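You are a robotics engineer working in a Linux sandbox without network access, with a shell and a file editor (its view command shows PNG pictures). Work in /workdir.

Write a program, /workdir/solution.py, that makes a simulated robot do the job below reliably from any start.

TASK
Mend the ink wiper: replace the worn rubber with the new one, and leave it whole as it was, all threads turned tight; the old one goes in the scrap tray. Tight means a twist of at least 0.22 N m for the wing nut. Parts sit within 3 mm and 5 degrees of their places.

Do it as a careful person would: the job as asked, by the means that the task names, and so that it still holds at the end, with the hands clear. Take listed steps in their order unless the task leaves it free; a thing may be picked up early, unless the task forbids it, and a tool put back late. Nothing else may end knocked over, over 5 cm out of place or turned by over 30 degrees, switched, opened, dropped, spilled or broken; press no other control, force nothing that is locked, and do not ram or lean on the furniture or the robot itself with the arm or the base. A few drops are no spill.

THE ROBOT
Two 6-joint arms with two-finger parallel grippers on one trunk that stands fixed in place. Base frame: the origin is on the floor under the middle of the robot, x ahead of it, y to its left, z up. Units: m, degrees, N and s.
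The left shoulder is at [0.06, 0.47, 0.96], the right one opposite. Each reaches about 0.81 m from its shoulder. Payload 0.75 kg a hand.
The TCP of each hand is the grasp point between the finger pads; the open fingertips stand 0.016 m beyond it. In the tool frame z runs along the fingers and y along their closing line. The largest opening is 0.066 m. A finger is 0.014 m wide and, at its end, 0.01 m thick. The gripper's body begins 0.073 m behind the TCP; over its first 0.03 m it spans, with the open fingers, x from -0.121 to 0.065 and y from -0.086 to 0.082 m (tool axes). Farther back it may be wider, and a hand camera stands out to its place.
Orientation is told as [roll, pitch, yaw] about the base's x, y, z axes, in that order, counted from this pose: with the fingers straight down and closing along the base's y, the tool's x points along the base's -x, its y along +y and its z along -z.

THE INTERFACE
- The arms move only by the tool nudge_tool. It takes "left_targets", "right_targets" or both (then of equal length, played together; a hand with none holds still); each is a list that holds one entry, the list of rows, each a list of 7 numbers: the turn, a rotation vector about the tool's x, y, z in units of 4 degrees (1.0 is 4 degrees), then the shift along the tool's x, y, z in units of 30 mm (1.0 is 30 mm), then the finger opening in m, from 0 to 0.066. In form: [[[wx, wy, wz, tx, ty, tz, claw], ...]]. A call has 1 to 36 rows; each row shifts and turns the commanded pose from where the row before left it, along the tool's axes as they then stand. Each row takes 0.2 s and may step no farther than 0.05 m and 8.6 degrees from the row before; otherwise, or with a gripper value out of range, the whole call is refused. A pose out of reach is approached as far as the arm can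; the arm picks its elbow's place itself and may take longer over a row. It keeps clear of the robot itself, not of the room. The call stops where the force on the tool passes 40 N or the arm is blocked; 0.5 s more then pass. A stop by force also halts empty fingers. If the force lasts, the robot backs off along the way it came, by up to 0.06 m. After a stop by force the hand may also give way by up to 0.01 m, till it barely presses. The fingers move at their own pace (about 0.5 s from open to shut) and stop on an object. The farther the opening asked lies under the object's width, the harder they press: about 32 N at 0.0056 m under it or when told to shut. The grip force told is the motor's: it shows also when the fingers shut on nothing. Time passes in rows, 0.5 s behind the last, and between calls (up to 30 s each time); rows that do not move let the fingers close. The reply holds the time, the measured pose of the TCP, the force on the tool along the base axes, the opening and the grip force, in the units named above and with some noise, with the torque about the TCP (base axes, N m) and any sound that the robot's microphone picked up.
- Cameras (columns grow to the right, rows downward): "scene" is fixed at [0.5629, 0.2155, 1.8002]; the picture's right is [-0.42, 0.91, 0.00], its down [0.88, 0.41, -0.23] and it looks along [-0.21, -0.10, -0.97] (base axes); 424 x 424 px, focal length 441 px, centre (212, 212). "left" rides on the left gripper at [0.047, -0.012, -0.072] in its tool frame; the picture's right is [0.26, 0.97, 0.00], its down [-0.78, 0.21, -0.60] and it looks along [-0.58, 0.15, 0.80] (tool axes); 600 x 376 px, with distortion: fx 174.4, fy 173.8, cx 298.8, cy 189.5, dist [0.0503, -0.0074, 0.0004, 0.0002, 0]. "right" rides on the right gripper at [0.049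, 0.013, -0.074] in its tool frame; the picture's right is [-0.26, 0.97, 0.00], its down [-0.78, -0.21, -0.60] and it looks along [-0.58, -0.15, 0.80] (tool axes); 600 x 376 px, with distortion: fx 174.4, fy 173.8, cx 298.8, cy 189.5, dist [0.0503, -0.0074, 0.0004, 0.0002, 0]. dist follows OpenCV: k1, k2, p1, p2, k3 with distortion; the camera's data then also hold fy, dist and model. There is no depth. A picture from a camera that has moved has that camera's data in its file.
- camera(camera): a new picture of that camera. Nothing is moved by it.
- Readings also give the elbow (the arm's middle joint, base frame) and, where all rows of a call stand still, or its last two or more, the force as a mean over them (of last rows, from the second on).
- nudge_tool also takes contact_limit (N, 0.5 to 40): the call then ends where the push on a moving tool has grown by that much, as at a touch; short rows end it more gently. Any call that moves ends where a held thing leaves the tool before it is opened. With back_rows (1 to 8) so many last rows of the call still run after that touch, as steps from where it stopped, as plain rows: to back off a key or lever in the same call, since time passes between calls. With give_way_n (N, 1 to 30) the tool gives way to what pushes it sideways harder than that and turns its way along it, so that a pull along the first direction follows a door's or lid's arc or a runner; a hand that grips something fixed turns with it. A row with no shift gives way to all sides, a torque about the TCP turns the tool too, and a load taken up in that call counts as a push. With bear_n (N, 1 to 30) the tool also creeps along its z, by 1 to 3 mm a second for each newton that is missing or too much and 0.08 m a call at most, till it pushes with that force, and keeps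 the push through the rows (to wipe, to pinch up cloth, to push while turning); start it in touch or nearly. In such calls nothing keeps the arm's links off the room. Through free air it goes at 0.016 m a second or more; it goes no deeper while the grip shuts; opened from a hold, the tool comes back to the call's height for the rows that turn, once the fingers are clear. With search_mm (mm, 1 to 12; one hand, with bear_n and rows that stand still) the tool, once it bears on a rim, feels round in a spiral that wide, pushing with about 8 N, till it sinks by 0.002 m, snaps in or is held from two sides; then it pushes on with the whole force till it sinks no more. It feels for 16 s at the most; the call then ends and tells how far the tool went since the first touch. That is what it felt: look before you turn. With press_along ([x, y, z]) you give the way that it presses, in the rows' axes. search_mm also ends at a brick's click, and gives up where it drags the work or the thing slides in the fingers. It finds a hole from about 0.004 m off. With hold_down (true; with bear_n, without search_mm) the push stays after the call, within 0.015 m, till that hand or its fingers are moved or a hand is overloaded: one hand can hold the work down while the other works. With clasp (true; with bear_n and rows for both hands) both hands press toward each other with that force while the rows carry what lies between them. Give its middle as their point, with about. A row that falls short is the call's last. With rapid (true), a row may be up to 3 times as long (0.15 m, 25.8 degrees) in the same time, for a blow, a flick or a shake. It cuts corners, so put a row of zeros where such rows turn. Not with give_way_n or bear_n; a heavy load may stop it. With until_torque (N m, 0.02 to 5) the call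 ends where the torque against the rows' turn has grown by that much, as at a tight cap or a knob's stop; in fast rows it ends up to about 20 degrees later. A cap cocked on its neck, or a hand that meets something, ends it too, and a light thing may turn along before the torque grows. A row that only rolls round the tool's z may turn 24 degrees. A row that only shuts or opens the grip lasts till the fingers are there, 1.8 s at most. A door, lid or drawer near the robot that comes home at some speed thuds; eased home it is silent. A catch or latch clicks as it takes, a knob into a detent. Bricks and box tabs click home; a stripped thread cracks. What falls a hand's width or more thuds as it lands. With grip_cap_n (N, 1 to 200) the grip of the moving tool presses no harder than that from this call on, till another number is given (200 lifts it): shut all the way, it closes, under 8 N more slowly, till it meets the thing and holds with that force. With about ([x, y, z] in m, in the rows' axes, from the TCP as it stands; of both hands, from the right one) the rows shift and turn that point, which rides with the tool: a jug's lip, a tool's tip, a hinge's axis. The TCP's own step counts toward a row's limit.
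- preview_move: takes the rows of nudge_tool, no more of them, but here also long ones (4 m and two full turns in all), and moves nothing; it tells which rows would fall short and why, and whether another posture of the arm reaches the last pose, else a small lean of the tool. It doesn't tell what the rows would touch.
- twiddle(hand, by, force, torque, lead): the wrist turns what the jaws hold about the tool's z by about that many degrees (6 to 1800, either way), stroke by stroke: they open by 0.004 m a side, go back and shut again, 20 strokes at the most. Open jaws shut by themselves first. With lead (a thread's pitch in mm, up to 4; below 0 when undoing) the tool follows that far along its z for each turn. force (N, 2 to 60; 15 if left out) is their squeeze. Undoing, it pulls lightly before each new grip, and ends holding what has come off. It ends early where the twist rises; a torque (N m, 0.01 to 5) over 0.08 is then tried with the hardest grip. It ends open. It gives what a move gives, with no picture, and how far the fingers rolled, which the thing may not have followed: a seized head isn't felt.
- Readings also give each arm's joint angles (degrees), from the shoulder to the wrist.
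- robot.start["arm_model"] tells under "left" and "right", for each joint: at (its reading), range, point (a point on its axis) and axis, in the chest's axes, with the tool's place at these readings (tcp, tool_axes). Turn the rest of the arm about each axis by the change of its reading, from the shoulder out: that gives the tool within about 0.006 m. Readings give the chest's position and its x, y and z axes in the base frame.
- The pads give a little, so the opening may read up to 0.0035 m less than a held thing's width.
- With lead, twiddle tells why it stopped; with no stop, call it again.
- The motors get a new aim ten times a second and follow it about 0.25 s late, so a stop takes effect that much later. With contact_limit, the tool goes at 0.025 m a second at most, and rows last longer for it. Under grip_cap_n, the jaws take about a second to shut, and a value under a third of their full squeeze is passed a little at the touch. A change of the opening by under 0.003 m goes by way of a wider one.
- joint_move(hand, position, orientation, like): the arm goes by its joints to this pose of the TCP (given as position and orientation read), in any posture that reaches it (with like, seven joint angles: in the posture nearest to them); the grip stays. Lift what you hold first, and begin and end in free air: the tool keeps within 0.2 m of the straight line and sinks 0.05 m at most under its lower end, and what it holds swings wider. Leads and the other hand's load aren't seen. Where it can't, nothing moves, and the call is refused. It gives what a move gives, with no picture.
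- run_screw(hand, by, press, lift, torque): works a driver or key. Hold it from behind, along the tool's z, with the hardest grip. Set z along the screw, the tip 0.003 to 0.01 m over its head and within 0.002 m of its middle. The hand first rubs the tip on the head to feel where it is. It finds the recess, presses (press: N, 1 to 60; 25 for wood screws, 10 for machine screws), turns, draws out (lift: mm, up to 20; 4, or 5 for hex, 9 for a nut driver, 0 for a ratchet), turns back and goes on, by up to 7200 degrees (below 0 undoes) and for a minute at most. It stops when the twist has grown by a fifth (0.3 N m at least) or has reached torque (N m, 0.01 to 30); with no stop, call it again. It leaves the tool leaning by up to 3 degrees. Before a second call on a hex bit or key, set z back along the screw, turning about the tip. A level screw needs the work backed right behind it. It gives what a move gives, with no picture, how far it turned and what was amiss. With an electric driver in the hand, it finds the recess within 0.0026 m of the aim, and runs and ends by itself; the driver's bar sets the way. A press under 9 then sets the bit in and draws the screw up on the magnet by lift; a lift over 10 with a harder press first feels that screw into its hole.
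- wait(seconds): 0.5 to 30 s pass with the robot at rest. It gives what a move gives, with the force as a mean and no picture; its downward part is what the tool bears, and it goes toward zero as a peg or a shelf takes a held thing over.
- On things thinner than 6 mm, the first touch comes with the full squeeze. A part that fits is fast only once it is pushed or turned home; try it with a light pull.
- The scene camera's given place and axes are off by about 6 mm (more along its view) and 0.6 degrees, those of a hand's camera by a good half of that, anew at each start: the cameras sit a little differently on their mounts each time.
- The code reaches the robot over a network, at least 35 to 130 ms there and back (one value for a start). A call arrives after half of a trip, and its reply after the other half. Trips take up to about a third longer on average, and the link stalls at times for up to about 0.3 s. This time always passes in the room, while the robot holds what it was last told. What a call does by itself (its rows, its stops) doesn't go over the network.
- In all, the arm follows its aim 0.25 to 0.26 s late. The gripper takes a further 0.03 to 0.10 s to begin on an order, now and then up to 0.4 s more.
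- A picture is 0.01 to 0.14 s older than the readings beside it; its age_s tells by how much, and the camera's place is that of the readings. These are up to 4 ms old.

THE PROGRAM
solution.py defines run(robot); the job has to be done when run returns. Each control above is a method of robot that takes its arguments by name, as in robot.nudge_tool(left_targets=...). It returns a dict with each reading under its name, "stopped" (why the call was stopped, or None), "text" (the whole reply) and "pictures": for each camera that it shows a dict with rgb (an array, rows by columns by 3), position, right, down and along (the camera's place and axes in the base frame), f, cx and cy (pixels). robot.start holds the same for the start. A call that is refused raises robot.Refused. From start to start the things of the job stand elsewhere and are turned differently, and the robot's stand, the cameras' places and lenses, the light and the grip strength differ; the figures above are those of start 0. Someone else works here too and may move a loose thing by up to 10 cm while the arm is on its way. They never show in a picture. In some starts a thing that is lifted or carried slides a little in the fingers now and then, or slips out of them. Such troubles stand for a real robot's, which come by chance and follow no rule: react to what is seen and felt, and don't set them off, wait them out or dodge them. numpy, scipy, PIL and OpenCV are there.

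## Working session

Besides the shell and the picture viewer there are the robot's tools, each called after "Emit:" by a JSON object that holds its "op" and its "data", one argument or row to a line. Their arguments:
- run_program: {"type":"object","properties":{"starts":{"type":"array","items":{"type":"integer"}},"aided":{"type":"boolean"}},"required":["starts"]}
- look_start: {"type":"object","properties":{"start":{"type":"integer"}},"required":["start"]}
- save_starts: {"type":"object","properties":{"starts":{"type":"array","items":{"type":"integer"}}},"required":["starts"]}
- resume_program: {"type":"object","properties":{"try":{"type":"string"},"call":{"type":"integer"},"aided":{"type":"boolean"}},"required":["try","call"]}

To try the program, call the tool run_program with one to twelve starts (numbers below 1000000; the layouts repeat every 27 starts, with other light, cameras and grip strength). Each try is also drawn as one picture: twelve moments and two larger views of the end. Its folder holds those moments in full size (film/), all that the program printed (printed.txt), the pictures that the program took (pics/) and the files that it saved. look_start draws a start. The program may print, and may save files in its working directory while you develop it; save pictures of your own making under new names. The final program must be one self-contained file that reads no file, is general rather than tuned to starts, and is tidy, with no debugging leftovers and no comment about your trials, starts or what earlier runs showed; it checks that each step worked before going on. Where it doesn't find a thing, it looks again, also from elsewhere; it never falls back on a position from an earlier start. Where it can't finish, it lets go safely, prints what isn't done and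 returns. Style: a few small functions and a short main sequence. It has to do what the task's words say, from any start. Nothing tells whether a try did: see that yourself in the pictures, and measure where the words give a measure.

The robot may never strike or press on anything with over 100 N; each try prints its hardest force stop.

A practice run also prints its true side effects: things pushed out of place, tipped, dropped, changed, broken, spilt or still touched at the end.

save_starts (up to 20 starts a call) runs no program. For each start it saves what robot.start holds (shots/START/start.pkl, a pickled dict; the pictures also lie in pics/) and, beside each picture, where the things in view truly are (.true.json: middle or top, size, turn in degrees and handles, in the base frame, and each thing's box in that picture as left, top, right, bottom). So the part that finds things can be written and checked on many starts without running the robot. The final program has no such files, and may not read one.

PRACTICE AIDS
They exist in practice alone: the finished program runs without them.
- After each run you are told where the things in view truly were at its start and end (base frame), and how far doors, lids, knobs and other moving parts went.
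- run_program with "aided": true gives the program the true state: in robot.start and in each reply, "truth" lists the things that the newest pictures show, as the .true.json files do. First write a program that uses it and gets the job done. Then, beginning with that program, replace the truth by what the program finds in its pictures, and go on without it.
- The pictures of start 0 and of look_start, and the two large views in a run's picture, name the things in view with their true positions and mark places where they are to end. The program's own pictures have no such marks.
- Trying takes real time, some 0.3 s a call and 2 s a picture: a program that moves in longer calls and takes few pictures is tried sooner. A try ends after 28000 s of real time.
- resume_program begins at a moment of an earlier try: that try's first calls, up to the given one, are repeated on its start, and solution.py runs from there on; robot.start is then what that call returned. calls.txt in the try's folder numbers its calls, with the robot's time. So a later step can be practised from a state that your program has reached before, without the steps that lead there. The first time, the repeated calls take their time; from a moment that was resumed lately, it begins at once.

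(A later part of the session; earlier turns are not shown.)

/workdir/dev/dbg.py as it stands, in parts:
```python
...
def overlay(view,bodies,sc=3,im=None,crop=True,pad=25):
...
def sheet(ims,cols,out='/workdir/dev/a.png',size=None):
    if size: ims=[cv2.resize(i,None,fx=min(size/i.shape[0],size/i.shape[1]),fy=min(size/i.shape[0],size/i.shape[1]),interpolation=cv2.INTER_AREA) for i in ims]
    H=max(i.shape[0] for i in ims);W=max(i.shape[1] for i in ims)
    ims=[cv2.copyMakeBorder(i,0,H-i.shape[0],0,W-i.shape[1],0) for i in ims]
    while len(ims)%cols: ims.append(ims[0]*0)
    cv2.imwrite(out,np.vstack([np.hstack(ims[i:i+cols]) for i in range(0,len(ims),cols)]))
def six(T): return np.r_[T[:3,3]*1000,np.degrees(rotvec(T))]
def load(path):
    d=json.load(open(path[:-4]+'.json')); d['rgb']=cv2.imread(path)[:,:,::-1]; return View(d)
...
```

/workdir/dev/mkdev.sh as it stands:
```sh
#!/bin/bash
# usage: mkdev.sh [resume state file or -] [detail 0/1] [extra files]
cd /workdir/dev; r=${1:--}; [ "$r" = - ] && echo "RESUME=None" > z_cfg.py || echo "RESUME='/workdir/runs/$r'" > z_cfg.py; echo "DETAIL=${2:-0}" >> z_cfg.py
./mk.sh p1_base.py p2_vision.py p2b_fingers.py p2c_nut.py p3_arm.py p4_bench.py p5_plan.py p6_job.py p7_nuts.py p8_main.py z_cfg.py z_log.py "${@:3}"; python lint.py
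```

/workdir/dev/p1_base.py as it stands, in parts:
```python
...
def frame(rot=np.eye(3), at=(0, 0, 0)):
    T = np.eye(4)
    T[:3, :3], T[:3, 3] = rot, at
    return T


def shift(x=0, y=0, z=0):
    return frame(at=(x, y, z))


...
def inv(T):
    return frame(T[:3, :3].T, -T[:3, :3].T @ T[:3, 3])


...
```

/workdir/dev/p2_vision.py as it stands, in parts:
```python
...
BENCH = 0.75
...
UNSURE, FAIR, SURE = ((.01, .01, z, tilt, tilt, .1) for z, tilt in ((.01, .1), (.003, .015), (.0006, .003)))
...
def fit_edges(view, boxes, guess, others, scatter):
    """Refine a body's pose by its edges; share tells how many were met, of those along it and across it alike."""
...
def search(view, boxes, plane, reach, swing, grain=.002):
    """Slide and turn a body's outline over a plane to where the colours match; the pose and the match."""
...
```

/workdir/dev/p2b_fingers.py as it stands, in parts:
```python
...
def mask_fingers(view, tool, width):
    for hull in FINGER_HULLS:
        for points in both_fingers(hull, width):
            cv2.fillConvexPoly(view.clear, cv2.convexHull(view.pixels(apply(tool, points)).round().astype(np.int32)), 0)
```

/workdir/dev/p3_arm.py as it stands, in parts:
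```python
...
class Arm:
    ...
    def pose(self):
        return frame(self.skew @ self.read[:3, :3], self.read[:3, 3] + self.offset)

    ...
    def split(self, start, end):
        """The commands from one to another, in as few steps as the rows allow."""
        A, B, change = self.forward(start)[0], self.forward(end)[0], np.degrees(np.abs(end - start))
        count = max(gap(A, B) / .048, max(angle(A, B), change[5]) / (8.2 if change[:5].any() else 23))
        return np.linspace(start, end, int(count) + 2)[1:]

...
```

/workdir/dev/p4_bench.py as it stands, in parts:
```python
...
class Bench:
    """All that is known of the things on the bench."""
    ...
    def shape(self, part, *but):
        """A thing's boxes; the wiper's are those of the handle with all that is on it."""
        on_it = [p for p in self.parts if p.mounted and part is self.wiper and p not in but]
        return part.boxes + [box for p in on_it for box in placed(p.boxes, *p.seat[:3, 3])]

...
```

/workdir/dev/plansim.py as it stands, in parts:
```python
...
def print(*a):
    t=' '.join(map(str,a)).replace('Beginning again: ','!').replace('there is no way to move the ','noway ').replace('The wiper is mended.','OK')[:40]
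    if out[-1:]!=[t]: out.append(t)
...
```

Emit:
{"op": "run_program", "data": {
  "starts": [270,272,273,275,276,278,279,281,282,285,288,292]
}}

```text
start 270: the program ran to its end; ended at 1648 s after 1474 calls; force stops 0; side effects: none; picture: runs/034_start270/film.png
truly, at the start (base frame, m): wiper handle middle [0.492, 0.048, 0.767], turned -92.0 degrees; new rubber middle [0.415, 0.43, 0.771], turned -156.0 degrees; clamp bar middle [0.469, 0.049, 0.772], turned -92.0 degrees; wing nut middle [0.471, 0.104, 0.785], turned -92.0 degrees; wing nut middle [0.467, -0.005, 0.785], turned -92.0 degrees; worn rubber middle [0.457, 0.05, 0.764], turned -92.0 degrees; tray top [0.466, -0.15, 0.754], turned -83.0 degrees; scrap tray middle [0.466, -0.15, 0.765], turned -83.0 degrees; spares board middle [0.417, 0.368, 0.759], turned -93.0 degrees; rubber band middle [0.509, -0.331, 0.751], turned -90.0 degrees; cord offcut middle [0.561, -0.332, 0.752]
truly, at the end (base frame, m): wiper handle middle [0.491, 0.046, 0.767], turned -93.0 degrees; new rubber middle [0.456, 0.048, 0.764], turned -93.0 degrees; clamp bar middle [0.467, 0.048, 0.772], turned -93.0 degrees; wing nut middle [0.47, 0.102, 0.785], turned 100.0 degrees; wing nut middle [0.465, -0.008, 0.785], turned -122.0 degrees; worn rubber middle [0.465, -0.15, 0.758], turned -173.0 degrees; tray top [0.466, -0.15, 0.754], turned -83.0 degrees; cardboard sheet middle [0.425, -0.49, 0.752], turned -90.0 degrees; spares board middle [0.417, 0.368, 0.759], turned -93.0 degrees; bottle cap middle [0.604, -0.503, 0.89], turned -162.0 degrees; masking tape wad middle [0.544, -0.529, 0.759], turned -138.0 degrees; cardboard disc middle [0.533, -0.46, 0.751], turned -90.0 degrees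; rubber band middle [0.53, -0.405, 0.754], turned -90.0 degrees; rubber band middle [0.532, -0.401, 0.752], turned -90.0 degrees; rubber band middle [0.539, -0.4, 0.755], turned -90.0 degrees; ink bottle middle [0.604, -0.503, 0.822], turned -162.0 degrees
The wiper is mended.

start 272: the program ran to its end; ended at 2215 s after 2129 calls; force stops 0; side effects: none; picture: runs/034_start272/film.png
truly, at the start (base frame, m): wiper handle middle [0.485, 0.014, 0.767], turned -114.0 degrees; new rubber middle [0.527, 0.165, 0.761], turned 179.0 degrees; clamp bar middle [0.463, 0.024, 0.772], turned -114.0 degrees; wing nut middle [0.486, 0.074, 0.785], turned -114.0 degrees; wing nut middle [0.441, -0.026, 0.785], turned -114.0 degrees; worn rubber middle [0.453, 0.029, 0.764], turned -114.0 degrees; tray top [0.481, -0.182, 0.754], turned -81.0 degrees; spares board middle [0.432, 0.28, 0.759], turned -89.0 degrees; scrap tray middle [0.481, -0.182, 0.765], turned -81.0 degrees; rubber band middle [0.508, -0.381, 0.751], turned -90.0 degrees
truly, at the end (base frame, m): wiper handle middle [0.49, 0.009, 0.767], turned -118.0 degrees; new rubber middle [0.459, 0.025, 0.764], turned -118.0 degrees; clamp bar middle [0.469, 0.021, 0.772], turned -118.0 degrees; wing nut middle [0.495, 0.069, 0.785], turned 71.0 degrees; wing nut middle [0.443, -0.028, 0.785], turned -115.0 degrees; worn rubber middle [0.478, -0.185, 0.758], turned -172.0 degrees; tray top [0.481, -0.182, 0.754], turned -81.0 degrees; cardboard sheet middle [0.425, -0.54, 0.752], turned -90.0 degrees; masking tape wad middle [0.482, -0.515, 0.758], turned -115.0 degrees; bottle cap middle [0.604, -0.553, 0.89], turned -162.0 degrees; cardboard disc middle [0.533, -0.51,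 0.751], turned -90.0 degrees; rubber band middle [0.53, -0.455, 0.754], turned -90.0 degrees; rubber band middle [0.532, -0.451, 0.752], turned -90.0 degrees; rubber band middle [0.536, -0.563, 0.752], turned -90.0 degrees; rubber band middle [0.508, -0.381, 0.751], turned -90.0 degrees; rubber band middle [0.539, -0.45, 0.755], turned -90.0 degrees
Beginning again: the fingers did not close on the new rubber
Beginning again: something holds the right hand back
Beginning again: the left arm was stopped: stopped in row 5 (left hand): the held thing left the tool; the commanded pose is now the measured one
Beginning again: the new rubber is not where it was
Beginning again: the new rubber does not go over the studs
Beginning again: the new rubber does not go over the studs
The wiper is mended.

start 273: the program ran to its end; ended at 1568 s after 1435 calls; force stops 0; side effects: none; picture: runs/034_start273/film.png
truly, at the start (base frame, m): wiper handle middle [0.406, 0.033, 0.767], turned -75.0 degrees; new rubber middle [0.418, 0.33, 0.772], turned -117.0 degrees; clamp bar middle [0.383, 0.027, 0.772], turned -75.0 degrees; wing nut middle [0.369, 0.08, 0.785], turned -75.0 degrees; wing nut middle [0.397, -0.026, 0.785], turned -75.0 degrees; worn rubber middle [0.372, 0.024, 0.764], turned -75.0 degrees; tray top [0.43, -0.169, 0.754], turned -77.0 degrees; scrap tray middle [0.43, -0.169, 0.765], turned -77.0 degrees; spares board middle [0.405, 0.332, 0.759], turned -85.0 degrees; rubber band middle [0.458, -0.331, 0.751], turned -90.0 degrees; cord offcut middle [0.511, -0.332, 0.752]; jar lid middle [0.564, -0.376, 0.813], turned -90.0 degrees; rubber band middle [0.489, -0.4, 0.755], turned -90.0 degrees; rubber band middle [0.482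, -0.401, 0.752], turned -90.0 degrees; rubber band middle [0.488, -0.399, 0.751], turned -90.0 degrees; rubber band middle [0.48, -0.405, 0.754], turned -90.0 degrees
truly, at the end (base frame, m): wiper handle middle [0.402, 0.029, 0.767], turned -74.0 degrees; new rubber middle [0.367, 0.02, 0.764], turned -74.0 degrees; clamp bar middle [0.379, 0.023, 0.772], turned -74.0 degrees; wing nut middle [0.364, 0.075, 0.785], turned 120.0 degrees; wing nut middle [0.394, -0.03, 0.785], turned 81.0 degrees; worn rubber middle [0.428, -0.167, 0.758], turned -166.0 degrees; tray top [0.43, -0.169, 0.754], turned -77.0 degrees; cardboard sheet middle [0.375, -0.49, 0.752], turned -90.0 degrees; bottle cap middle [0.554, -0.503, 0.89], turned -162.0 degrees; masking tape wad middle [0.494, -0.529, 0.759], turned -138.0 degrees; cardboard disc middle [0.483, -0.46, 0.751], turned -90.0 degrees; spares board middle [0.405, 0.332, 0.759], turned -85.0 degrees; ink bottle middle [0.554, -0.503, 0.822], turned -162.0 degrees; rubber band middle [0.489, -0.4, 0.755], turned -90.0 degrees; rubber band middle [0.488, -0.399, 0.751], turned -90.0 degrees; cloth scrap middle [0.526, 0.508, 0.751]
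The wiper is mended.

start 275: the program ran to its end; ended at 2851 s after 2464 calls; force stops 0; side effects: none; picture: runs/034_start275/film.png
truly, at the start (base frame, m): wiper handle middle [0.568, 0.133, 0.767], turned -88.0 degrees; new rubber middle [0.444, 0.167, 0.754], turned 103.0 degrees; clamp bar middle [0.545, 0.132, 0.772], turned -88.0 degrees; wing nut middle [0.543, 0.187, 0.785], turned -88.0 degrees; wing nut middle [0.547, 0.078, 0.785], turned -88.0 degrees; worn rubber middle [0.533, 0.132, 0.764], turned -88.0 degrees; tray top [0.515, -0.12, 0.754], turned -95.0 degrees; scrap tray middle [0.515, -0.12, 0.765], turned -95.0 degrees; spares board middle [0.487, 0.402, 0.759], turned -93.0 degrees
truly, at the end (base frame, m): wiper handle middle [0.565, 0.126, 0.767], turned -91.0 degrees; new rubber middle [0.53, 0.125, 0.764], turned -91.0 degrees; clamp bar middle [0.542, 0.126, 0.772], turned -91.0 degrees; wing nut middle [0.542, 0.181, 0.785], turned 93.0 degrees; wing nut middle [0.541, 0.071, 0.785], turned 152.0 degrees; worn rubber middle [0.521, -0.115, 0.758], turned -5.0 degrees; tray top [0.515, -0.12, 0.754], turned -95.0 degrees; cardboard sheet middle [0.475, -0.44, 0.752], turned -90.0 degrees; spares board middle [0.487, 0.402, 0.759], turned -93.0 degrees; masking tape wad middle [0.594, -0.479, 0.759], turned -138.0 degrees
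Beginning again: there is no way to move the worn rubber
Beginning again: there is no way to move the worn rubber
Beginning again: there is no way to move the worn rubber
Beginning again: there is no way to move the worn rubber
Beginning again: there is no way to move the worn rubber
Beginning again: there is no way to move the worn rubber
Beginning again: there is no way to move the new rubber
Beginning again: the wing nut is not where it was
Beginning again: the wiper is not where it was
Beginning again: the wiper is not where it was
Beginning again: the wiper is not where it was
Beginning again: the wing nut is not where it was
Beginning again: the wing nut is not where it was
Beginning again: the wing nut is not where it was
The wiper is mended.

start 276: the program ran to its end; ended at 1592 s after 1402 calls; force stops 0; side effects: none; picture: runs/034_start276/film.png
truly, at the start (base frame, m): wiper handle middle [0.454, 0.028, 0.767], turned -86.0 degrees; new rubber middle [0.458, 0.262, 0.762], turned 143.0 degrees; clamp bar middle [0.431, 0.027, 0.772], turned -86.0 degrees; wing nut middle [0.427, 0.082, 0.785], turned -86.0 degrees; wing nut middle [0.434, -0.028, 0.785], turned -86.0 degrees; worn rubber middle [0.419, 0.026, 0.764], turned -86.0 degrees; tray top [0.41, -0.228, 0.754], turned -113.0 degrees; spares board middle [0.379, 0.281, 0.759], turned -73.0 degrees; scrap tray middle [0.41, -0.228, 0.765], turned -113.0 degrees; foam offcut middle [0.635, 0.294, 0.752]; flowered cloth middle [0.643, 0.361, 0.753]; cloth scrap middle [0.526, 0.458, 0.751]; rubber band middle [0.458, -0.381, 0.751], turned -90.0 degrees; cord offcut middle [0.511, -0.382, 0.752]
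truly, at the end (base frame, m): wiper handle middle [0.454, 0.03, 0.767], turned -85.0 degrees; new rubber middle [0.419, 0.028, 0.764], turned -85.0 degrees; clamp bar middle [0.431, 0.029, 0.772], turned -85.0 degrees; wing nut middle [0.426, 0.083, 0.785], turned 113.0 degrees; wing nut middle [0.435, -0.026, 0.785], turned 84.0 degrees; worn rubber middle [0.408, -0.229, 0.758], turned -23.0 degrees; tray top [0.41, -0.228, 0.754], turned -113.0 degrees; cardboard sheet middle [0.375, -0.54, 0.752], turned -90.0 degrees; masking tape wad middle [0.432, -0.515, 0.758], turned -115.0 degrees; bottle cap middle [0.554, -0.553, 0.89], turned -162.0 degrees; cardboard disc middle [0.483, -0.51, 0.751], turned -90.0 degrees; rubber band middle [0.48, -0.455, 0.754], turned -90.0 degrees; rubber band middle [0.482, -0.451, 0.752], turned -90.0 degrees; rubber band middle [0.489, -0.45, 0.755], turned -90.0 degrees; rubber band middle [0.486, -0.563, 0.752], turned -90.0 degrees; rubber band middle [0.488, -0.449, 0.751], turned -90.0 degrees
The wiper is mended.

start 278: the program ran to its end; ended at 1707 s after 1503 calls; force stops 0; side effects: none; picture: runs/034_start278/film.png
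truly, at the start (base frame, m): wiper handle middle [0.434, -0.041, 0.767], turned -48.0 degrees; new rubber middle [0.369, 0.295, 0.772], turned 89.0 degrees; clamp bar middle [0.417, -0.057, 0.772], turned -48.0 degrees; wing nut middle [0.38, -0.016, 0.785], turned -48.0 degrees; wing nut middle [0.454, -0.098, 0.785], turned -48.0 degrees; worn rubber middle [0.408, -0.065, 0.764], turned -48.0 degrees; tray top [0.338, -0.272, 0.754], turned -93.0 degrees; spares board middle [0.342, 0.217, 0.759], turned -85.0 degrees; scrap tray middle [0.338, -0.272, 0.765], turned -93.0 degrees; foam offcut middle [0.585, 0.244, 0.752]; rubber band middle [0.408, -0.431, 0.751], turned -90.0 degrees; flowered cloth middle [0.593, 0.312, 0.753]; jar lid middle [0.514, -0.476, 0.813], turned -90.0 degrees; cord offcut middle [0.461, -0.432, 0.752]; cloth scrap middle [0.476, 0.408, 0.751]; pigment jar middle [0.514, -0.476, 0.784], turned -90.0 degrees
truly, at the end (base frame, m): wiper handle middle [0.44, -0.04, 0.767], turned -47.0 degrees; new rubber middle [0.414, -0.064, 0.764], turned -47.0 degrees; clamp bar middle [0.423, -0.056, 0.772], turned -47.0 degrees; wing nut middle [0.385, -0.016, 0.785], turned -92.0 degrees; wing nut middle [0.46, -0.097, 0.785], turned -103.0 degrees; worn rubber middle [0.337, -0.275, 0.758], turned -3.0 degrees; tray top [0.338, -0.272, 0.754], turned -93.0 degrees; cardboard sheet middle [0.325, -0.59, 0.752], turned -90.0 degrees; masking tape wad middle [0.382, -0.565, 0.758], turned -115.0 degrees; bottle cap middle [0.504, -0.603, 0.89], turned -162.0 degrees; rubber band middle [0.43, -0.505, 0.754], turned -90.0 degrees; rubber band middle [0.432, -0.501, 0.752], turned -90.0 degrees; rubber band middle [0.439, -0.5, 0.755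], turned -90.0 degrees; cardboard disc middle [0.433, -0.56, 0.751], turned -90.0 degrees; rubber band middle [0.438, -0.499, 0.751], turned -90.0 degrees; jar lid middle [0.514, -0.476, 0.813], turned -90.0 degrees
Beginning again: the new rubber does not go over the studs
The wiper is mended.

start 279: the program ran to its end; ended at 1974 s after 1657 calls; force stops 0; side effects: none; picture: runs/034_start279/film.png
truly, at the start (base frame, m): wiper handle middle [0.522, 0.055, 0.767], turned -130.0 degrees; new rubber middle [0.591, 0.28, 0.768], turned 166.0 degrees; clamp bar middle [0.503, 0.07, 0.772], turned -130.0 degrees; wing nut middle [0.539, 0.113, 0.785], turned -130.0 degrees; wing nut middle [0.468, 0.028, 0.785], turned -130.0 degrees; worn rubber middle [0.495, 0.077, 0.764], turned -130.0 degrees; tray top [0.578, -0.169, 0.754], turned -104.0 degrees; spares board middle [0.551, 0.331, 0.759], turned -87.0 degrees; scrap tray middle [0.578, -0.169, 0.765], turned -104.0 degrees
truly, at the end (base frame, m): wiper handle middle [0.53, 0.053, 0.767], turned -128.0 degrees; new rubber middle [0.502, 0.074, 0.764], turned -128.0 degrees; clamp bar middle [0.511, 0.067, 0.772], turned -128.0 degrees; wing nut middle [0.545, 0.11, 0.785], turned 45.0 degrees; wing nut middle [0.477, 0.024, 0.785], turned -11.0 degrees; worn rubber middle [0.58, -0.174, 0.758], turned 166.0 degrees; tray top [0.578, -0.169, 0.754], turned -104.0 degrees; cardboard sheet middle [0.525, -0.49, 0.752], turned -90.0 degrees; masking tape wad middle [0.582, -0.465, 0.758], turned -115.0 degrees; spares board middle [0.551, 0.331, 0.759], turned -87.0 degrees
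Beginning again: something holds the right hand back
Beginning again: the wing nut is not where it was
Beginning again: the wiper is not where it was
Beginning again: the wiper is not where it was
Beginning again: the wiper is not where it was
Beginning again: the wiper is not where it was
Beginning again: the wiper is not where it was
Beginning again: the wiper is not where it was
Beginning again: the wiper is not where it was
Beginning again: the wiper is not where it was
Beginning again: nothing is there to bear the wing nut
The wiper is mended.

start 281: the program ran to its end; ended at 1558 s after 1331 calls; force stops 0; side effects: none; picture: runs/034_start281/film.png
truly, at the start (base frame, m): wiper handle middle [0.521, 0.087, 0.767], turned -110.0 degrees; new rubber middle [0.478, 0.326, 0.762], turned -179.0 degrees; clamp bar middle [0.499, 0.095, 0.772], turned -110.0 degrees; wing nut middle [0.517, 0.146, 0.785], turned -110.0 degrees; wing nut middle [0.48, 0.043, 0.785], turned -110.0 degrees; worn rubber middle [0.488, 0.099, 0.764], turned -110.0 degrees; tray top [0.522, -0.165, 0.754], turned -77.0 degrees; scrap tray middle [0.522, -0.165, 0.765], turned -77.0 degrees; spares board middle [0.486, 0.349, 0.759], turned -104.0 degrees; rubber band middle [0.559, -0.331, 0.751], turned -90.0 degrees; cord offcut middle [0.611, -0.332, 0.752]
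truly, at the end (base frame, m): wiper handle middle [0.518, 0.088, 0.767], turned -113.0 degrees; new rubber middle [0.487, 0.103, 0.764], turned -113.0 degrees; clamp bar middle [0.497, 0.098, 0.772], turned -114.0 degrees; wing nut middle [0.519, 0.148, 0.785], turned 70.0 degrees; wing nut middle [0.475, 0.047, 0.785], turned 64.0 degrees; worn rubber middle [0.52, -0.164, 0.758], turned -166.0 degrees; tray top [0.522, -0.165, 0.754], turned -77.0 degrees; cardboard sheet middle [0.475, -0.49, 0.752], turned -90.0 degrees; spares board middle [0.486, 0.349, 0.759], turned -104.0 degrees; masking tape wad middle [0.532, -0.465, 0.758], turned -115.0 degrees; bottle cap middle [0.654, -0.503, 0.89], turned -162.0 degrees; masking tape wad middle [0.594, -0.529, 0.759], turned -138.0 degrees; cardboard disc middle [0.583, -0.46, 0.751], turned -90.0 degrees; rubber band middle [0.58, -0.405, 0.754], turned -90.0 degrees; rubber band middle [0.582, -0.401, 0.752], turned -90.0 degrees; rubber band middle [0.589, -0.4, 0.755], turned -90.0 degrees
Beginning again: the wing nut is not where it was
The wiper is mended.

start 282: the program ran to its end; ended at 1714 s after 1478 calls; force stops 0; side effects: none; picture: runs/034_start282/film.png
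truly, at the start (base frame, m): wiper handle middle [0.435, -0.047, 0.767], turned -43.0 degrees; new rubber middle [0.288, 0.116, 0.764], turned 91.0 degrees; clamp bar middle [0.42, -0.064, 0.772], turned -43.0 degrees; wing nut middle [0.379, -0.027, 0.785], turned -43.0 degrees; wing nut middle [0.46, -0.102, 0.785], turned -43.0 degrees; worn rubber middle [0.412, -0.073, 0.764], turned -43.0 degrees; tray top [0.416, -0.328, 0.754], turned -81.0 degrees; spares board middle [0.369, 0.217, 0.759], turned -93.0 degrees; foam offcut middle [0.635, 0.194, 0.752]; flowered cloth middle [0.643, 0.261, 0.753]; scrap tray middle [0.416, -0.328, 0.765], turned -81.0 degrees; cloth scrap middle [0.526, 0.358, 0.751]
truly, at the end (base frame, m): wiper handle middle [0.435, -0.046, 0.767], turned -42.0 degrees; new rubber middle [0.412, -0.072, 0.764], turned -42.0 degrees; clamp bar middle [0.42, -0.063, 0.772], turned -42.0 degrees; wing nut middle [0.379, -0.027, 0.785], turned -99.0 degrees; wing nut middle [0.461, -0.101, 0.785], turned -106.0 degrees; worn rubber middle [0.414, -0.33, 0.758], turned 9.0 degrees; tray top [0.416, -0.328, 0.754], turned -81.0 degrees; cardboard sheet middle [0.375, -0.64, 0.752], turned -90.0 degrees; masking tape wad middle [0.432, -0.615, 0.758], turned -115.0 degrees; rubber band middle [0.458, -0.481, 0.751], turned -90.0 degrees; bottle cap middle [0.554, -0.653, 0.89], turned -162.0 degrees; rubber band middle [0.48, -0.555, 0.754], turned -90.0 degrees; rubber band middle [0.482, -0.551, 0.752], turned -90.0 degrees; rubber band middle [0.489, -0.55, 0.755], turned -90.0 degrees; rubber band middle [0.488, -0.549, 0.751], turned -90.0 degrees; cardboard disc middle [0.483, -0.61, 0.751], turned -90.0 degrees
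Beginning again: the right arm was stopped: stopped in row 10 (right hand): the held thing left the tool; the commanded pose is now the measured one
Beginning again: the wiper is not where it was
The wiper is mended.

start 285: the program ran to its end; ended at 1614 s after 1439 calls; force stops 0; side effects: none; picture: runs/034_start285/film.png
truly, at the start (base frame, m): wiper handle middle [0.476, -0.076, 0.767], turned -106.0 degrees; new rubber middle [0.411, 0.22, 0.768], turned -121.0 degrees; clamp bar middle [0.454, -0.07, 0.772], turned -106.0 degrees; wing nut middle [0.469, -0.017, 0.785], turned -106.0 degrees; wing nut middle [0.439, -0.123, 0.785], turned -106.0 degrees; worn rubber middle [0.443, -0.067, 0.764], turned -106.0 degrees; tray top [0.43, -0.28, 0.754], turned -107.0 degrees; scrap tray middle [0.43, -0.28, 0.765], turned -107.0 degrees; rubber band middle [0.458, -0.431, 0.751], turned -90.0 degrees; jar lid middle [0.564, -0.476, 0.813], turned -90.0 degrees; cord offcut middle [0.511, -0.432, 0.752]; spares board middle [0.365, 0.225, 0.759], turned -94.0 degrees; pigment jar middle [0.564, -0.476, 0.784], turned -90.0 degrees; rubber band middle [0.489, -0.5, 0.755], turned -90.0 degrees; rubber band middle [0.482, -0.501, 0.752], turned -90.0 degrees; rubber band middle [0.488, -0.499, 0.751], turned -90.0 degrees
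truly, at the end (base frame, m): wiper handle middle [0.476, -0.083, 0.767], turned -108.0 degrees; new rubber middle [0.443, -0.072, 0.764], turned -108.0 degrees; clamp bar middle [0.454, -0.076, 0.772], turned -108.0 degrees; wing nut middle [0.471, -0.023, 0.785], turned 72.0 degrees; wing nut middle [0.437, -0.128, 0.785], turned -94.0 degrees; worn rubber middle [0.43, -0.282, 0.758], turned 163.0 degrees; tray top [0.43, -0.28, 0.754], turned -107.0 degrees; cardboard sheet middle [0.375, -0.59, 0.752], turned -90.0 degrees; masking tape wad middle [0.432, -0.565, 0.758], turned -115.0 degrees; bottle cap middle [0.554, -0.603, 0.89], turned -162.0 degrees; rubber band middle [0.458, -0.431, 0.751], turned -90.0 degrees; rubber band middle [0.48, -0.505, 0.754], turned -90.0 degrees; rubber band middle [0.482, -0.501, 0.752], turned -90.0 degrees; rubber band middle [0.489, -0.5, 0.755], turned -90.0 degrees; cardboard disc middle [0.483, -0.56, 0.751], turned -90.0 degrees; rubber band middle [0.488, -0.499, 0.751], turned -90.0 degrees
Beginning again: the left arm was stopped: stopped in row 2 (left hand): the held thing left the tool; the commanded pose is now the measured one
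The wiper is mended.

start 288: the program ran to its end; ended at 1852 s after 1681 calls; force stops 0; side effects: none; picture: runs/034_start288/film.png
truly, at the start (base frame, m): wiper handle middle [0.426, -0.118, 0.767], turned -103.0 degrees; new rubber middle [0.371, 0.15, 0.769], turned -117.0 degrees; clamp bar middle [0.403, -0.113, 0.772], turned -103.0 degrees; wing nut middle [0.415, -0.059, 0.785], turned -103.0 degrees; wing nut middle [0.391, -0.166, 0.785], turned -103.0 degrees; worn rubber middle [0.392, -0.11, 0.764], turned -103.0 degrees; tray top [0.399, -0.327, 0.754], turned -73.0 degrees; spares board middle [0.404, 0.185, 0.759], turned -96.0 degrees; scrap tray middle [0.399, -0.327, 0.765], turned -73.0 degrees; rubber band middle [0.459, -0.481, 0.751], turned -90.0 degrees; jar lid middle [0.564, -0.526, 0.813], turned -90.0 degrees; foam offcut middle [0.635, 0.194, 0.752]; rubber band middle [0.489, -0.55, 0.755], turned -90.0 degrees; rubber band middle [0.488, -0.549, 0.751], turned -90.0 degrees; rubber band middle [0.482, -0.551, 0.752], turned -90.0 degrees; rubber band middle [0.48, -0.555, 0.754], turned -90.0 degrees
truly, at the end (base frame, m): wiper handle middle [0.43, -0.123, 0.767], turned -101.0 degrees; new rubber middle [0.396, -0.116, 0.764], turned -101.0 degrees; clamp bar middle [0.407, -0.118, 0.772], turned -101.0 degrees; wing nut middle [0.417, -0.065, 0.785], turned -94.0 degrees; wing nut middle [0.396, -0.173, 0.785], turned 77.0 degrees; worn rubber middle [0.397, -0.328, 0.758], turned -163.0 degrees; tray top [0.399, -0.327, 0.754], turned -73.0 degrees; cardboard sheet middle [0.375, -0.64, 0.752], turned -90.0 degrees; masking tape wad middle [0.432, -0.615, 0.758], turned -115.0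 degrees; rubber band middle [0.459, -0.481, 0.751], turned -90.0 degrees; bottle cap middle [0.554, -0.653, 0.89], turned -162.0 degrees; rubber band middle [0.48, -0.555, 0.754], turned -90.0 degrees; rubber band middle [0.482, -0.551, 0.752], turned -90.0 degrees; rubber band middle [0.489, -0.55, 0.755], turned -90.0 degrees; rubber band middle [0.488, -0.549, 0.751], turned -90.0 degrees; cardboard disc middle [0.483, -0.61, 0.751], turned -90.0 degrees
Beginning again: the new rubber does not go over the studs
Beginning again: the new rubber does not go over the studs
Beginning again: the right arm was stopped: stopped in row 8 (right hand): the held thing left the tool; the commanded pose is now the measured one
The wiper is mended.

start 292: the program ran to its end; ended at 1861 s after 1595 calls; force stops 0; side effects: none; picture: runs/034_start292/film.png
truly, at the start (base frame, m): wiper handle middle [0.464, 0.04, 0.767], turned -71.0 degrees; new rubber middle [0.511, 0.268, 0.765], turned 92.0 degrees; clamp bar middle [0.442, 0.033, 0.772], turned -71.0 degrees; wing nut middle [0.425, 0.085, 0.785], turned -71.0 degrees; wing nut middle [0.46, -0.019, 0.785], turned -71.0 degrees; worn rubber middle [0.431, 0.029, 0.764], turned -71.0 degrees; tray top [0.476, -0.223, 0.754], turned -115.0 degrees; scrap tray middle [0.476, -0.223, 0.765], turned -115.0 degrees; spares board middle [0.441, 0.28, 0.759], turned -98.0 degrees; rubber band middle [0.509, -0.381, 0.751], turned -90.0 degrees
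truly, at the end (base frame, m): wiper handle middle [0.467, 0.042, 0.767], turned -68.0 degrees; new rubber middle [0.434, 0.029, 0.764], turned -68.0 degrees; clamp bar middle [0.445, 0.034, 0.772], turned -68.0 degrees; wing nut middle [0.424, 0.084, 0.785], turned -56.0 degrees; wing nut middle [0.465, -0.018, 0.785], turned -83.0 degrees; worn rubber middle [0.472, -0.225, 0.758], turned -26.0 degrees; tray top [0.475, -0.223, 0.754], turned -115.0 degrees; cardboard sheet middle [0.425, -0.54, 0.752], turned -90.0 degrees; masking tape wad middle [0.482, -0.515, 0.758], turned -115.0 degrees; bottle cap middle [0.604, -0.553, 0.89], turned -162.0 degrees; cardboard disc middle [0.533, -0.51, 0.751], turned -90.0 degrees; rubber band middle [0.532, -0.451, 0.752], turned -90.0 degrees; rubber band middle [0.509, -0.381, 0.751], turned -90.0 degrees; rubber band middle [0.539, -0.45, 0.755], turned -90.0 degrees; rubber band middle [0.536, -0.563, 0.752], turned -90.0 degrees; rubber band middle [0.538, -0.449, 0.751], turned -90.0 degrees
The wiper is mended.
```

```bash
cd /workdir/runs; cp ../solution.py ../dev/old/solution_v34.py; head -5 034_start279/calls.txt | cut -c1-200; ls 034_start279/pics | wc -l; grep -n "scene" 034_start279/calls.txt | cut -c1-60 | tr '\n' ';'
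```

```text
1 4.6 s nudge_tool
2 5.4 s joint_move
3 10.1 s nudge_tool
4 11.0 s joint_move
5 11.1 s camera
356
```

View /workdir/runs/034_start279/film.png

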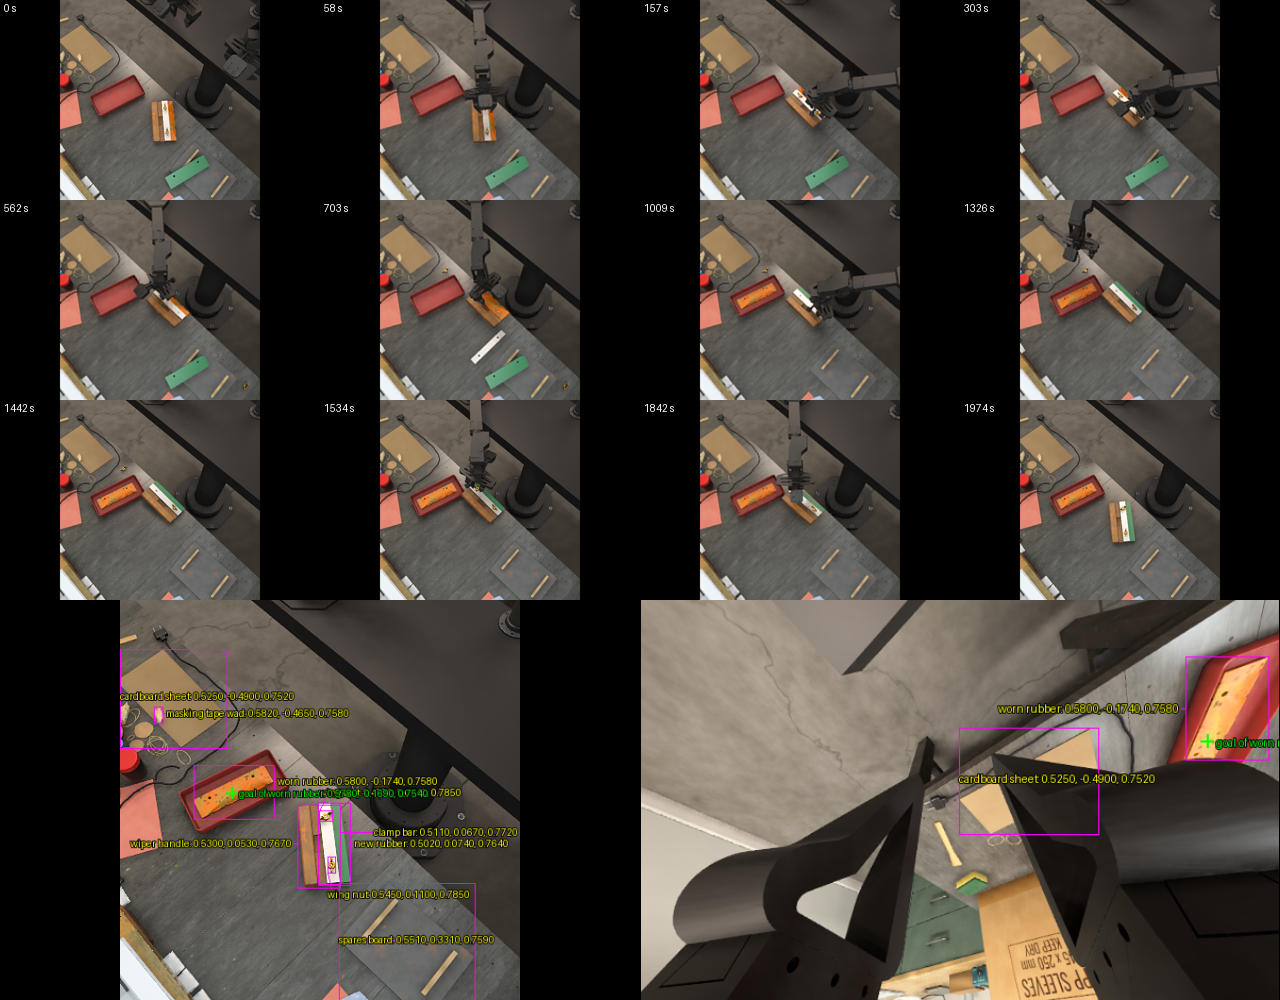

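```bash
cd /workdir/runs/034_start279; ls pics | grep png | awk -F'[_.]' '{printf "%s%s ",$1,substr($2,1,1)}' | fold -w 200; echo; grep camera calls.txt | awk '{printf "%d:c%s@%d ",NR,$1,$2}' | tr ' ' '\n' | sed -n 108,160p | tr '\n' ' '; cat ../../dev/dbg.py | head -50
```

```text
000l 000r 000s 007s 011l 013l 015l 016l 023r 025r 027r 028r 032s 033s 036l 042r 044r 083r 1007l 1027l 1047l 1063l 1065l 1067l 1104s 1106l 1108l 1110l 1143l 1166r 1168r 1170r 1187r 1190r 1193s 1195r 12
17s 1219r 1221r 1223r 1242r 1245r 1248s 1250r 1272s 1274r 1276r 1278r 1297r 1300r 1303s 1305r 1326s 1328r 1330r 1332r 133s 1348r 1351r 1354s 1356r 135l 1360r 1368r 138l 1401s 1403r 1405r 140l 1411r 14
22r 1431r 143l 1444r 1446r 1448r 1450r 1456r 1462r 1513r 1530r 1548r 1564r 1581r 1600r 1602r 1604r 1644s 1646r 1648r 1652s 1654l 1658r 165l 1660r 1686r 1710l 195l 233l 271l 281l 293l 301l 312l 315l 31
6l 335l 338s 340l 342l 346r 349r 370r 394r 426r 467r 478r 491r 499r 509r 511r 512r 532r 535s 537l 539l 541l 568l 591l 595s 597r 601l 605r 607r 651r 679r 682s 684l 686l 688l 707l 711l 713l 716l 720l 74
5l 748s 750l 752l 754l 785l 789l 792l 794l 798l 822l 825s 827l 829l 831l 846s 848l 850l 852l 875l 878l 880l 883l 891l 901l 915l 917l 919l 921l 927l 935l 973l 989l 
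108:c1009@1220 109:c1045@1258 110:c1047@1264 111:c1049@1268 112:c1051@1269 113:c1084@1298 114:c1106@1325 115:c1108@1329 116:c1110@1330 117:c1127@1344 118:c1130@1350 119:c1133@1352 120:c1135@1354 121:c1157@1381 122:c1159@1384 123:c1161@1387 124:c1163@1389 125:c1182@1405 126:c1185@1411 127:c1188@1413 128:c1190@1415 129:c1212@1442 130:c1214@1446 131:c1216@1449 132:c1218@1451 133:c1237@1467 134:c1240@1473 135:c1243@1475 136:c1245@1476 137:c1266@1503 138:c1268@1507 139:c1270@1510 140:c1272@1512 141:c1288@1526 142:c1291@1531 143:c1294@1534 144:c1296@1535 145:c1300@1539 146:c1308@1545 147:c1341@1578 148:c1343@1582 149:c1345@1585 150:c1351@1591 151:c1362@1600 152:c1371@1613 153:c1384@1630 154:c1386@1632 155:c1388@1634 156:c1390@1636 157:c1396@1641 158:c1402@1647 159:c1452@1700 160:c1469@1725 import pickle,sys,glob,json
for f in ('p1_base.py','p2_vision.py','p2b_fingers.py','p2c_nut.py','p3_arm.py','p4_bench.py','p5_plan.py'): exec(open('/workdir/dev/'+f).read())
np.set_printoptions(suppress=True,linewidth=200,precision=2)
def toolpose(rep,h): return shift(*rep[h+'_position'])@turn('xyz',rep[h+'_orientation'])@DOWN
def overlay(view,bodies,sc=3,im=None,crop=True,pad=25):
    if im is None: im=cv2.resize(np.clip(view.rgb[:,:,::-1],0,255).astype(np.uint8),None,fx=sc,fy=sc,interpolation=cv2.INTER_CUBIC)
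    al=[]
    for k,(boxes,pose) in enumerate(bodies):
        P,n,ch,alone=expected_edges(view,boxes,pose,[b for j,b in enumerate(bodies) if j!=k])
        P=P[:,:3]
        if not len(P): continue
        uv=view.pixels(apply(pose,P)); off,met=snap(view,uv,n,ch,2); al.append(uv)
        for q,m,o in zip(uv,met,off):
            cv2.circle(im,tuple(np.round(((q+.5)*sc-.5)*16).astype(int)),20,(255,0,0) if m and abs(o)<1 else (0,0,255) if m else (255,0,255),-1,cv2.LINE_AA,4)
    if crop and al:
        al=np.vstack(al); lo=np.maximum(al.min(0)-pad,0)*sc; hi=(al.max(0)+pad)*sc
        im=im[int(lo[1]):int(hi[1]),int(lo[0]):int(hi[0])]
    return im
def sheet(ims,cols,out='/workdir/dev/a.png',size=None):
    if size: ims=[cv2.resize(i,None,fx=min(size/i.shape[0],size/i.shape[1]),fy=min(size/i.shape[0],size/i.shape[1]),interpolation=cv2.INTER_AREA) for i in ims]
    H=max(i.shape[0] for i in ims);W=max(i.shape[1] for i in ims)
    ims=[cv2.copyMakeBorder(i,0,H-i.shape[0],0,W-i.shape[1],0) for i in ims]
    while len(ims)%cols: ims.append(ims[0]*0)
    cv2.imwrite(out,np.vstack([np.hstack(ims[i:i+cols]) for i in range(0,len(ims),cols)]))
def six(T): return np.r_[T[:3,3]*1000,np.degrees(rotvec(T))]
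def load(path):
    d=json.load(open(path[:-4]+'.json')); d['rgb']=cv2.imread(path)[:,:,::-1]; return View(d)
class Run:
    def __init__(s,d):
        s.d=d if d.startswith('/') else glob.glob('/workdir/runs/'+d+'*')[0]; s.S=pickle.load(open(s.d+'/shots.pkl','rb'))
        s.pics=sorted(glob.glob(s.d+'/pics/*_*.png'),key=lambda p:int(p.split('/')[-1].split('_')[0]))
    def view(r,s):
        own=[p for p in r.pics if p.endswith(s['side']+'.png') and not p.split('/')[-1].startswith('000')]
        v=load(own[[x['call'] for x in r.S if x['side']==s['side']].index(s['call'])]); v.pose=s['tool']@s['mount']; mask_fingers(v,s['tool'],s['width']); return v
    def at(r,c): return [x for x in r.S if x['call']==c][0]
def BX(bs): return [Box(*b) for b in bs]
def iview(i):
    v=View.__new__(View); v.__dict__.update(i['view']); v.rgb=v.rgb.astype(np.float32); v.clear=v.clear.astype(np.float32); return v
def restore(run,call):
    R=Run(run); f=max((p for p in glob.glob(R.d+'/state*.pkl') if int(p.split('state')[-1][:-4])<=call),key=lambda p:int(p.split('state')[-1][:-4])); S=pickle.load(open(f,'rb'))
    class Rb: start=S['start']
    arms=[Arm(Rb,s) for s in('left','right')]; b=Bench()
    for p,d in zip(b.parts,S['parts']): p.__dict__.update(d)
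    for a,d in zip(arms,S['arms']): a.__dict__.update(d)
    b.edge=S['edge']; return R,b,arms,[load(p) for p in R.pics if 'scene' in p][:]
```

```bash
cd /workdir/dev; python - <<'E'
exec(open('dbg.py').read())
ims=[]
for n in '1166r 1168r 1170r 1187r 1190r 1195r 1245r 1250r 1300r 1305r 1351r 1356r'.split():
    p=f"../runs/034_start279/pics/{n[:-1]}_right.png"; im=cv2.imread(p); cv2.putText(im,n,(5,20),0,.7,(0,255,255),2); ims.append(cv2.resize(im,None,fx=.8,fy=.8,interpolation=cv2.INTER_AREA))
sheet(ims,3)
E
```

```text
(no output)
```

View /workdir/dev/a.png

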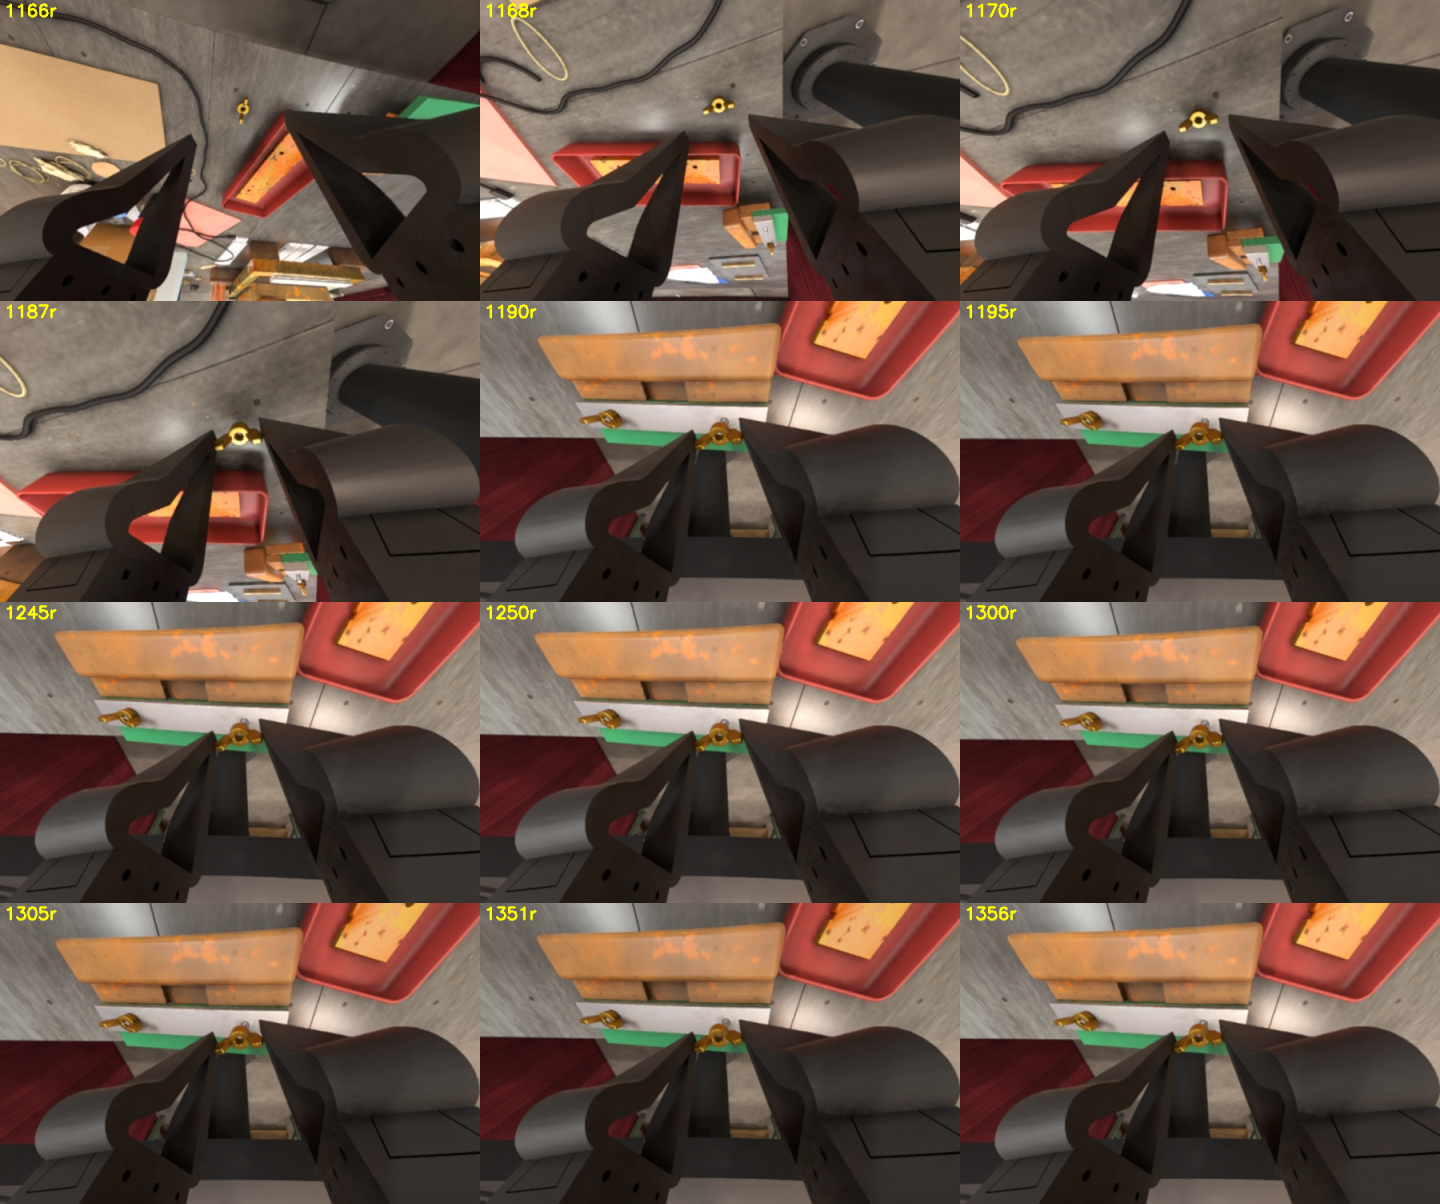

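```bash
cd /workdir/dev; cat > an81.py <<'E'
exec(open('dbg.py').read())
b=Bench(); b.worn.mounted=False; b.new.mounted=True; b.nuts[1].mounted=False
ims=[]
d=json.load(open('../runs/034_start279/pics/1190_right.json')); print({k:v for k,v in d.items() if k not in('dist',)})
for n in (1190,1245,1356):
    v=load(f'../runs/034_start279/pics/{n}_right.png')
    tool=v.pose@inv(frame(np.array([[-0.26,0.97,0.00],[-0.78,-0.21,-0.60],[-0.58,-0.15,0.80]]).T,[0.049,0.013,-0.074]))
    mask_fingers(v,frame(Rotation.from_matrix(tool[:3,:3]).as_matrix(),tool[:3,3]),.0325)
    for nut in (0,1):
        b.nuts[nut].mounted=False; b.nuts[1-nut].mounted=True
        p,m=search(v,b.shape(b.wiper),shift(*tool[:2,3],BENCH),.1,180,.004)
        f=fit_edges(v,b.shape(b.wiper),p,[],UNSURE); f=fit_edges(v,b.shape(b.wiper),f.pose,[],UNSURE)
        print(n,nut,round(m,2),six(p),six(f.pose),f.share,f.count)
    ims.append(overlay(v,[(b.shape(b.wiper),f.pose)]))
sheet(ims[:2],1)
E
python an81.py
```

```text
{'position': [0.4896, -0.0393, 0.921], 'right': [0.0857, -0.9964, -0.0001], 'down': [-0.8366, -0.0721, 0.5431], 'along': [-0.541, -0.0466, -0.8397], 'f': 174.4, 'cx': 298.8, 'cy': 189.5, 'fy': 173.8, 'model': 'radial', 'age_s': 0.025}
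1190 0 0.45 [440.04  -3.35 750.     0.     0.   -84.  ] [441.49   1.94 766.65  -6.06  -9.31 -83.05] 0.7947376803212043 310
1190 1 0.45 [440.04  -3.35 750.     0.     0.   -84.  ] [441.54   1.9  766.56  -5.94  -9.42 -83.  ] 0.8051075268817203 279
1245 0 0.45 [439.85   0.31 750.     0.     0.   -84.  ] [441.37   2.14 766.53  -6.01  -9.38 -83.09] 0.8205654168568204 315
1245 1 0.45 [439.85   0.31 750.     0.     0.   -84.  ] [441.4    2.1  766.45  -5.91  -9.47 -83.03] 0.8207243662478867 278
1356 0 0.44 [435.74  -0.03 750.     0.     0.   -88.  ] [441.23   2.04 766.7   -6.02  -9.25 -83.09] 0.8202214452214451 313
1356 1 0.44 [435.74  -0.03 750.     0.     0.   -88.  ] [441.29   2.   766.62  -5.91  -9.34 -83.05] 0.8388621623915743 285
```

View /workdir/dev/a.png

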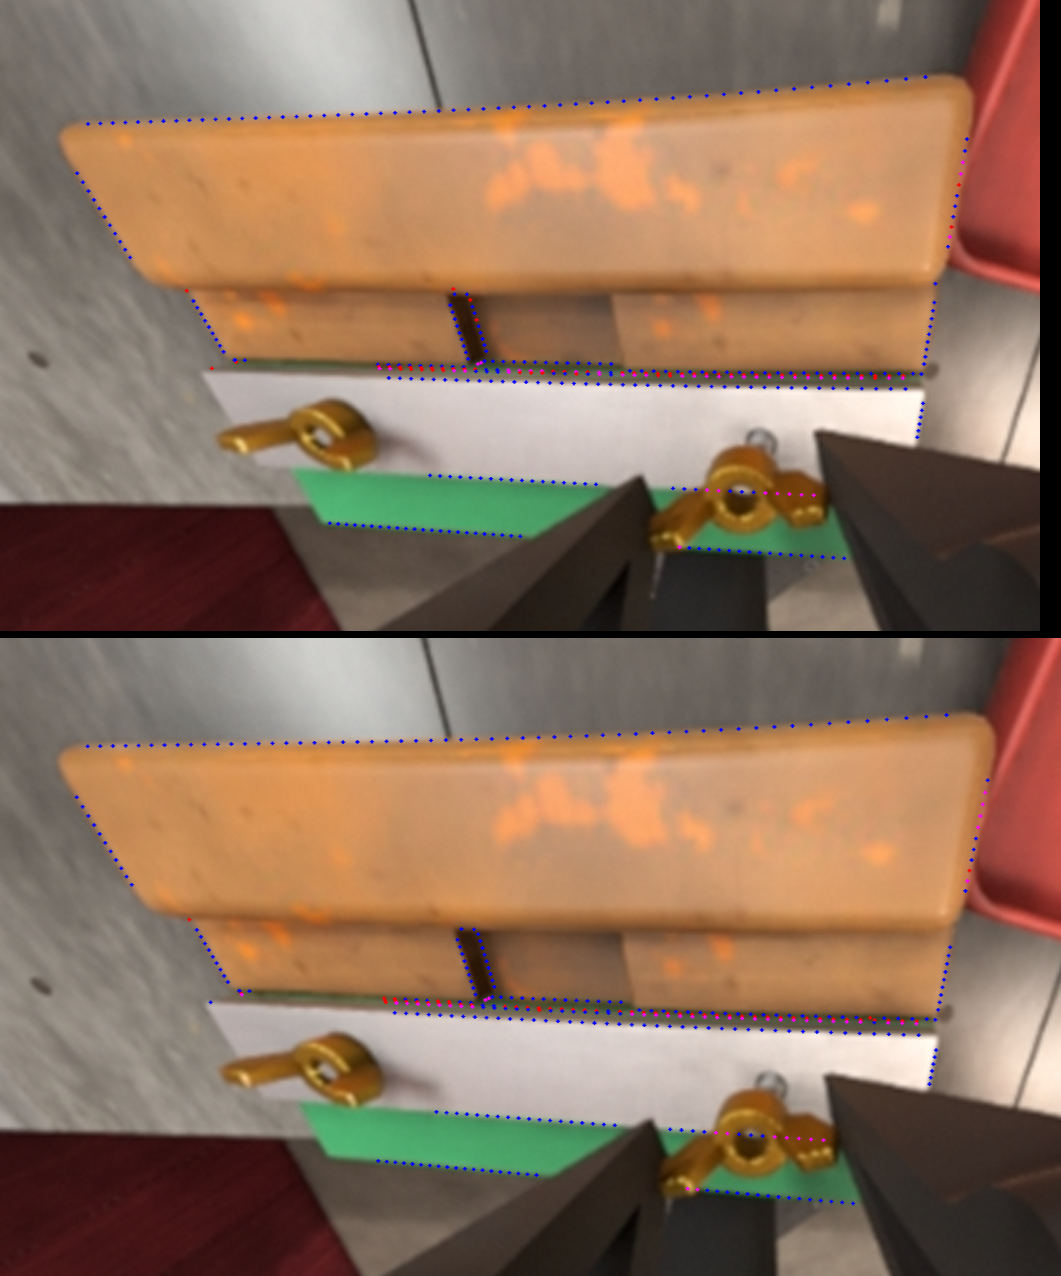

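```bash
cd /workdir/dev; ./mkdev.sh - 0
```

```text
undefined set()
unused [] []
```

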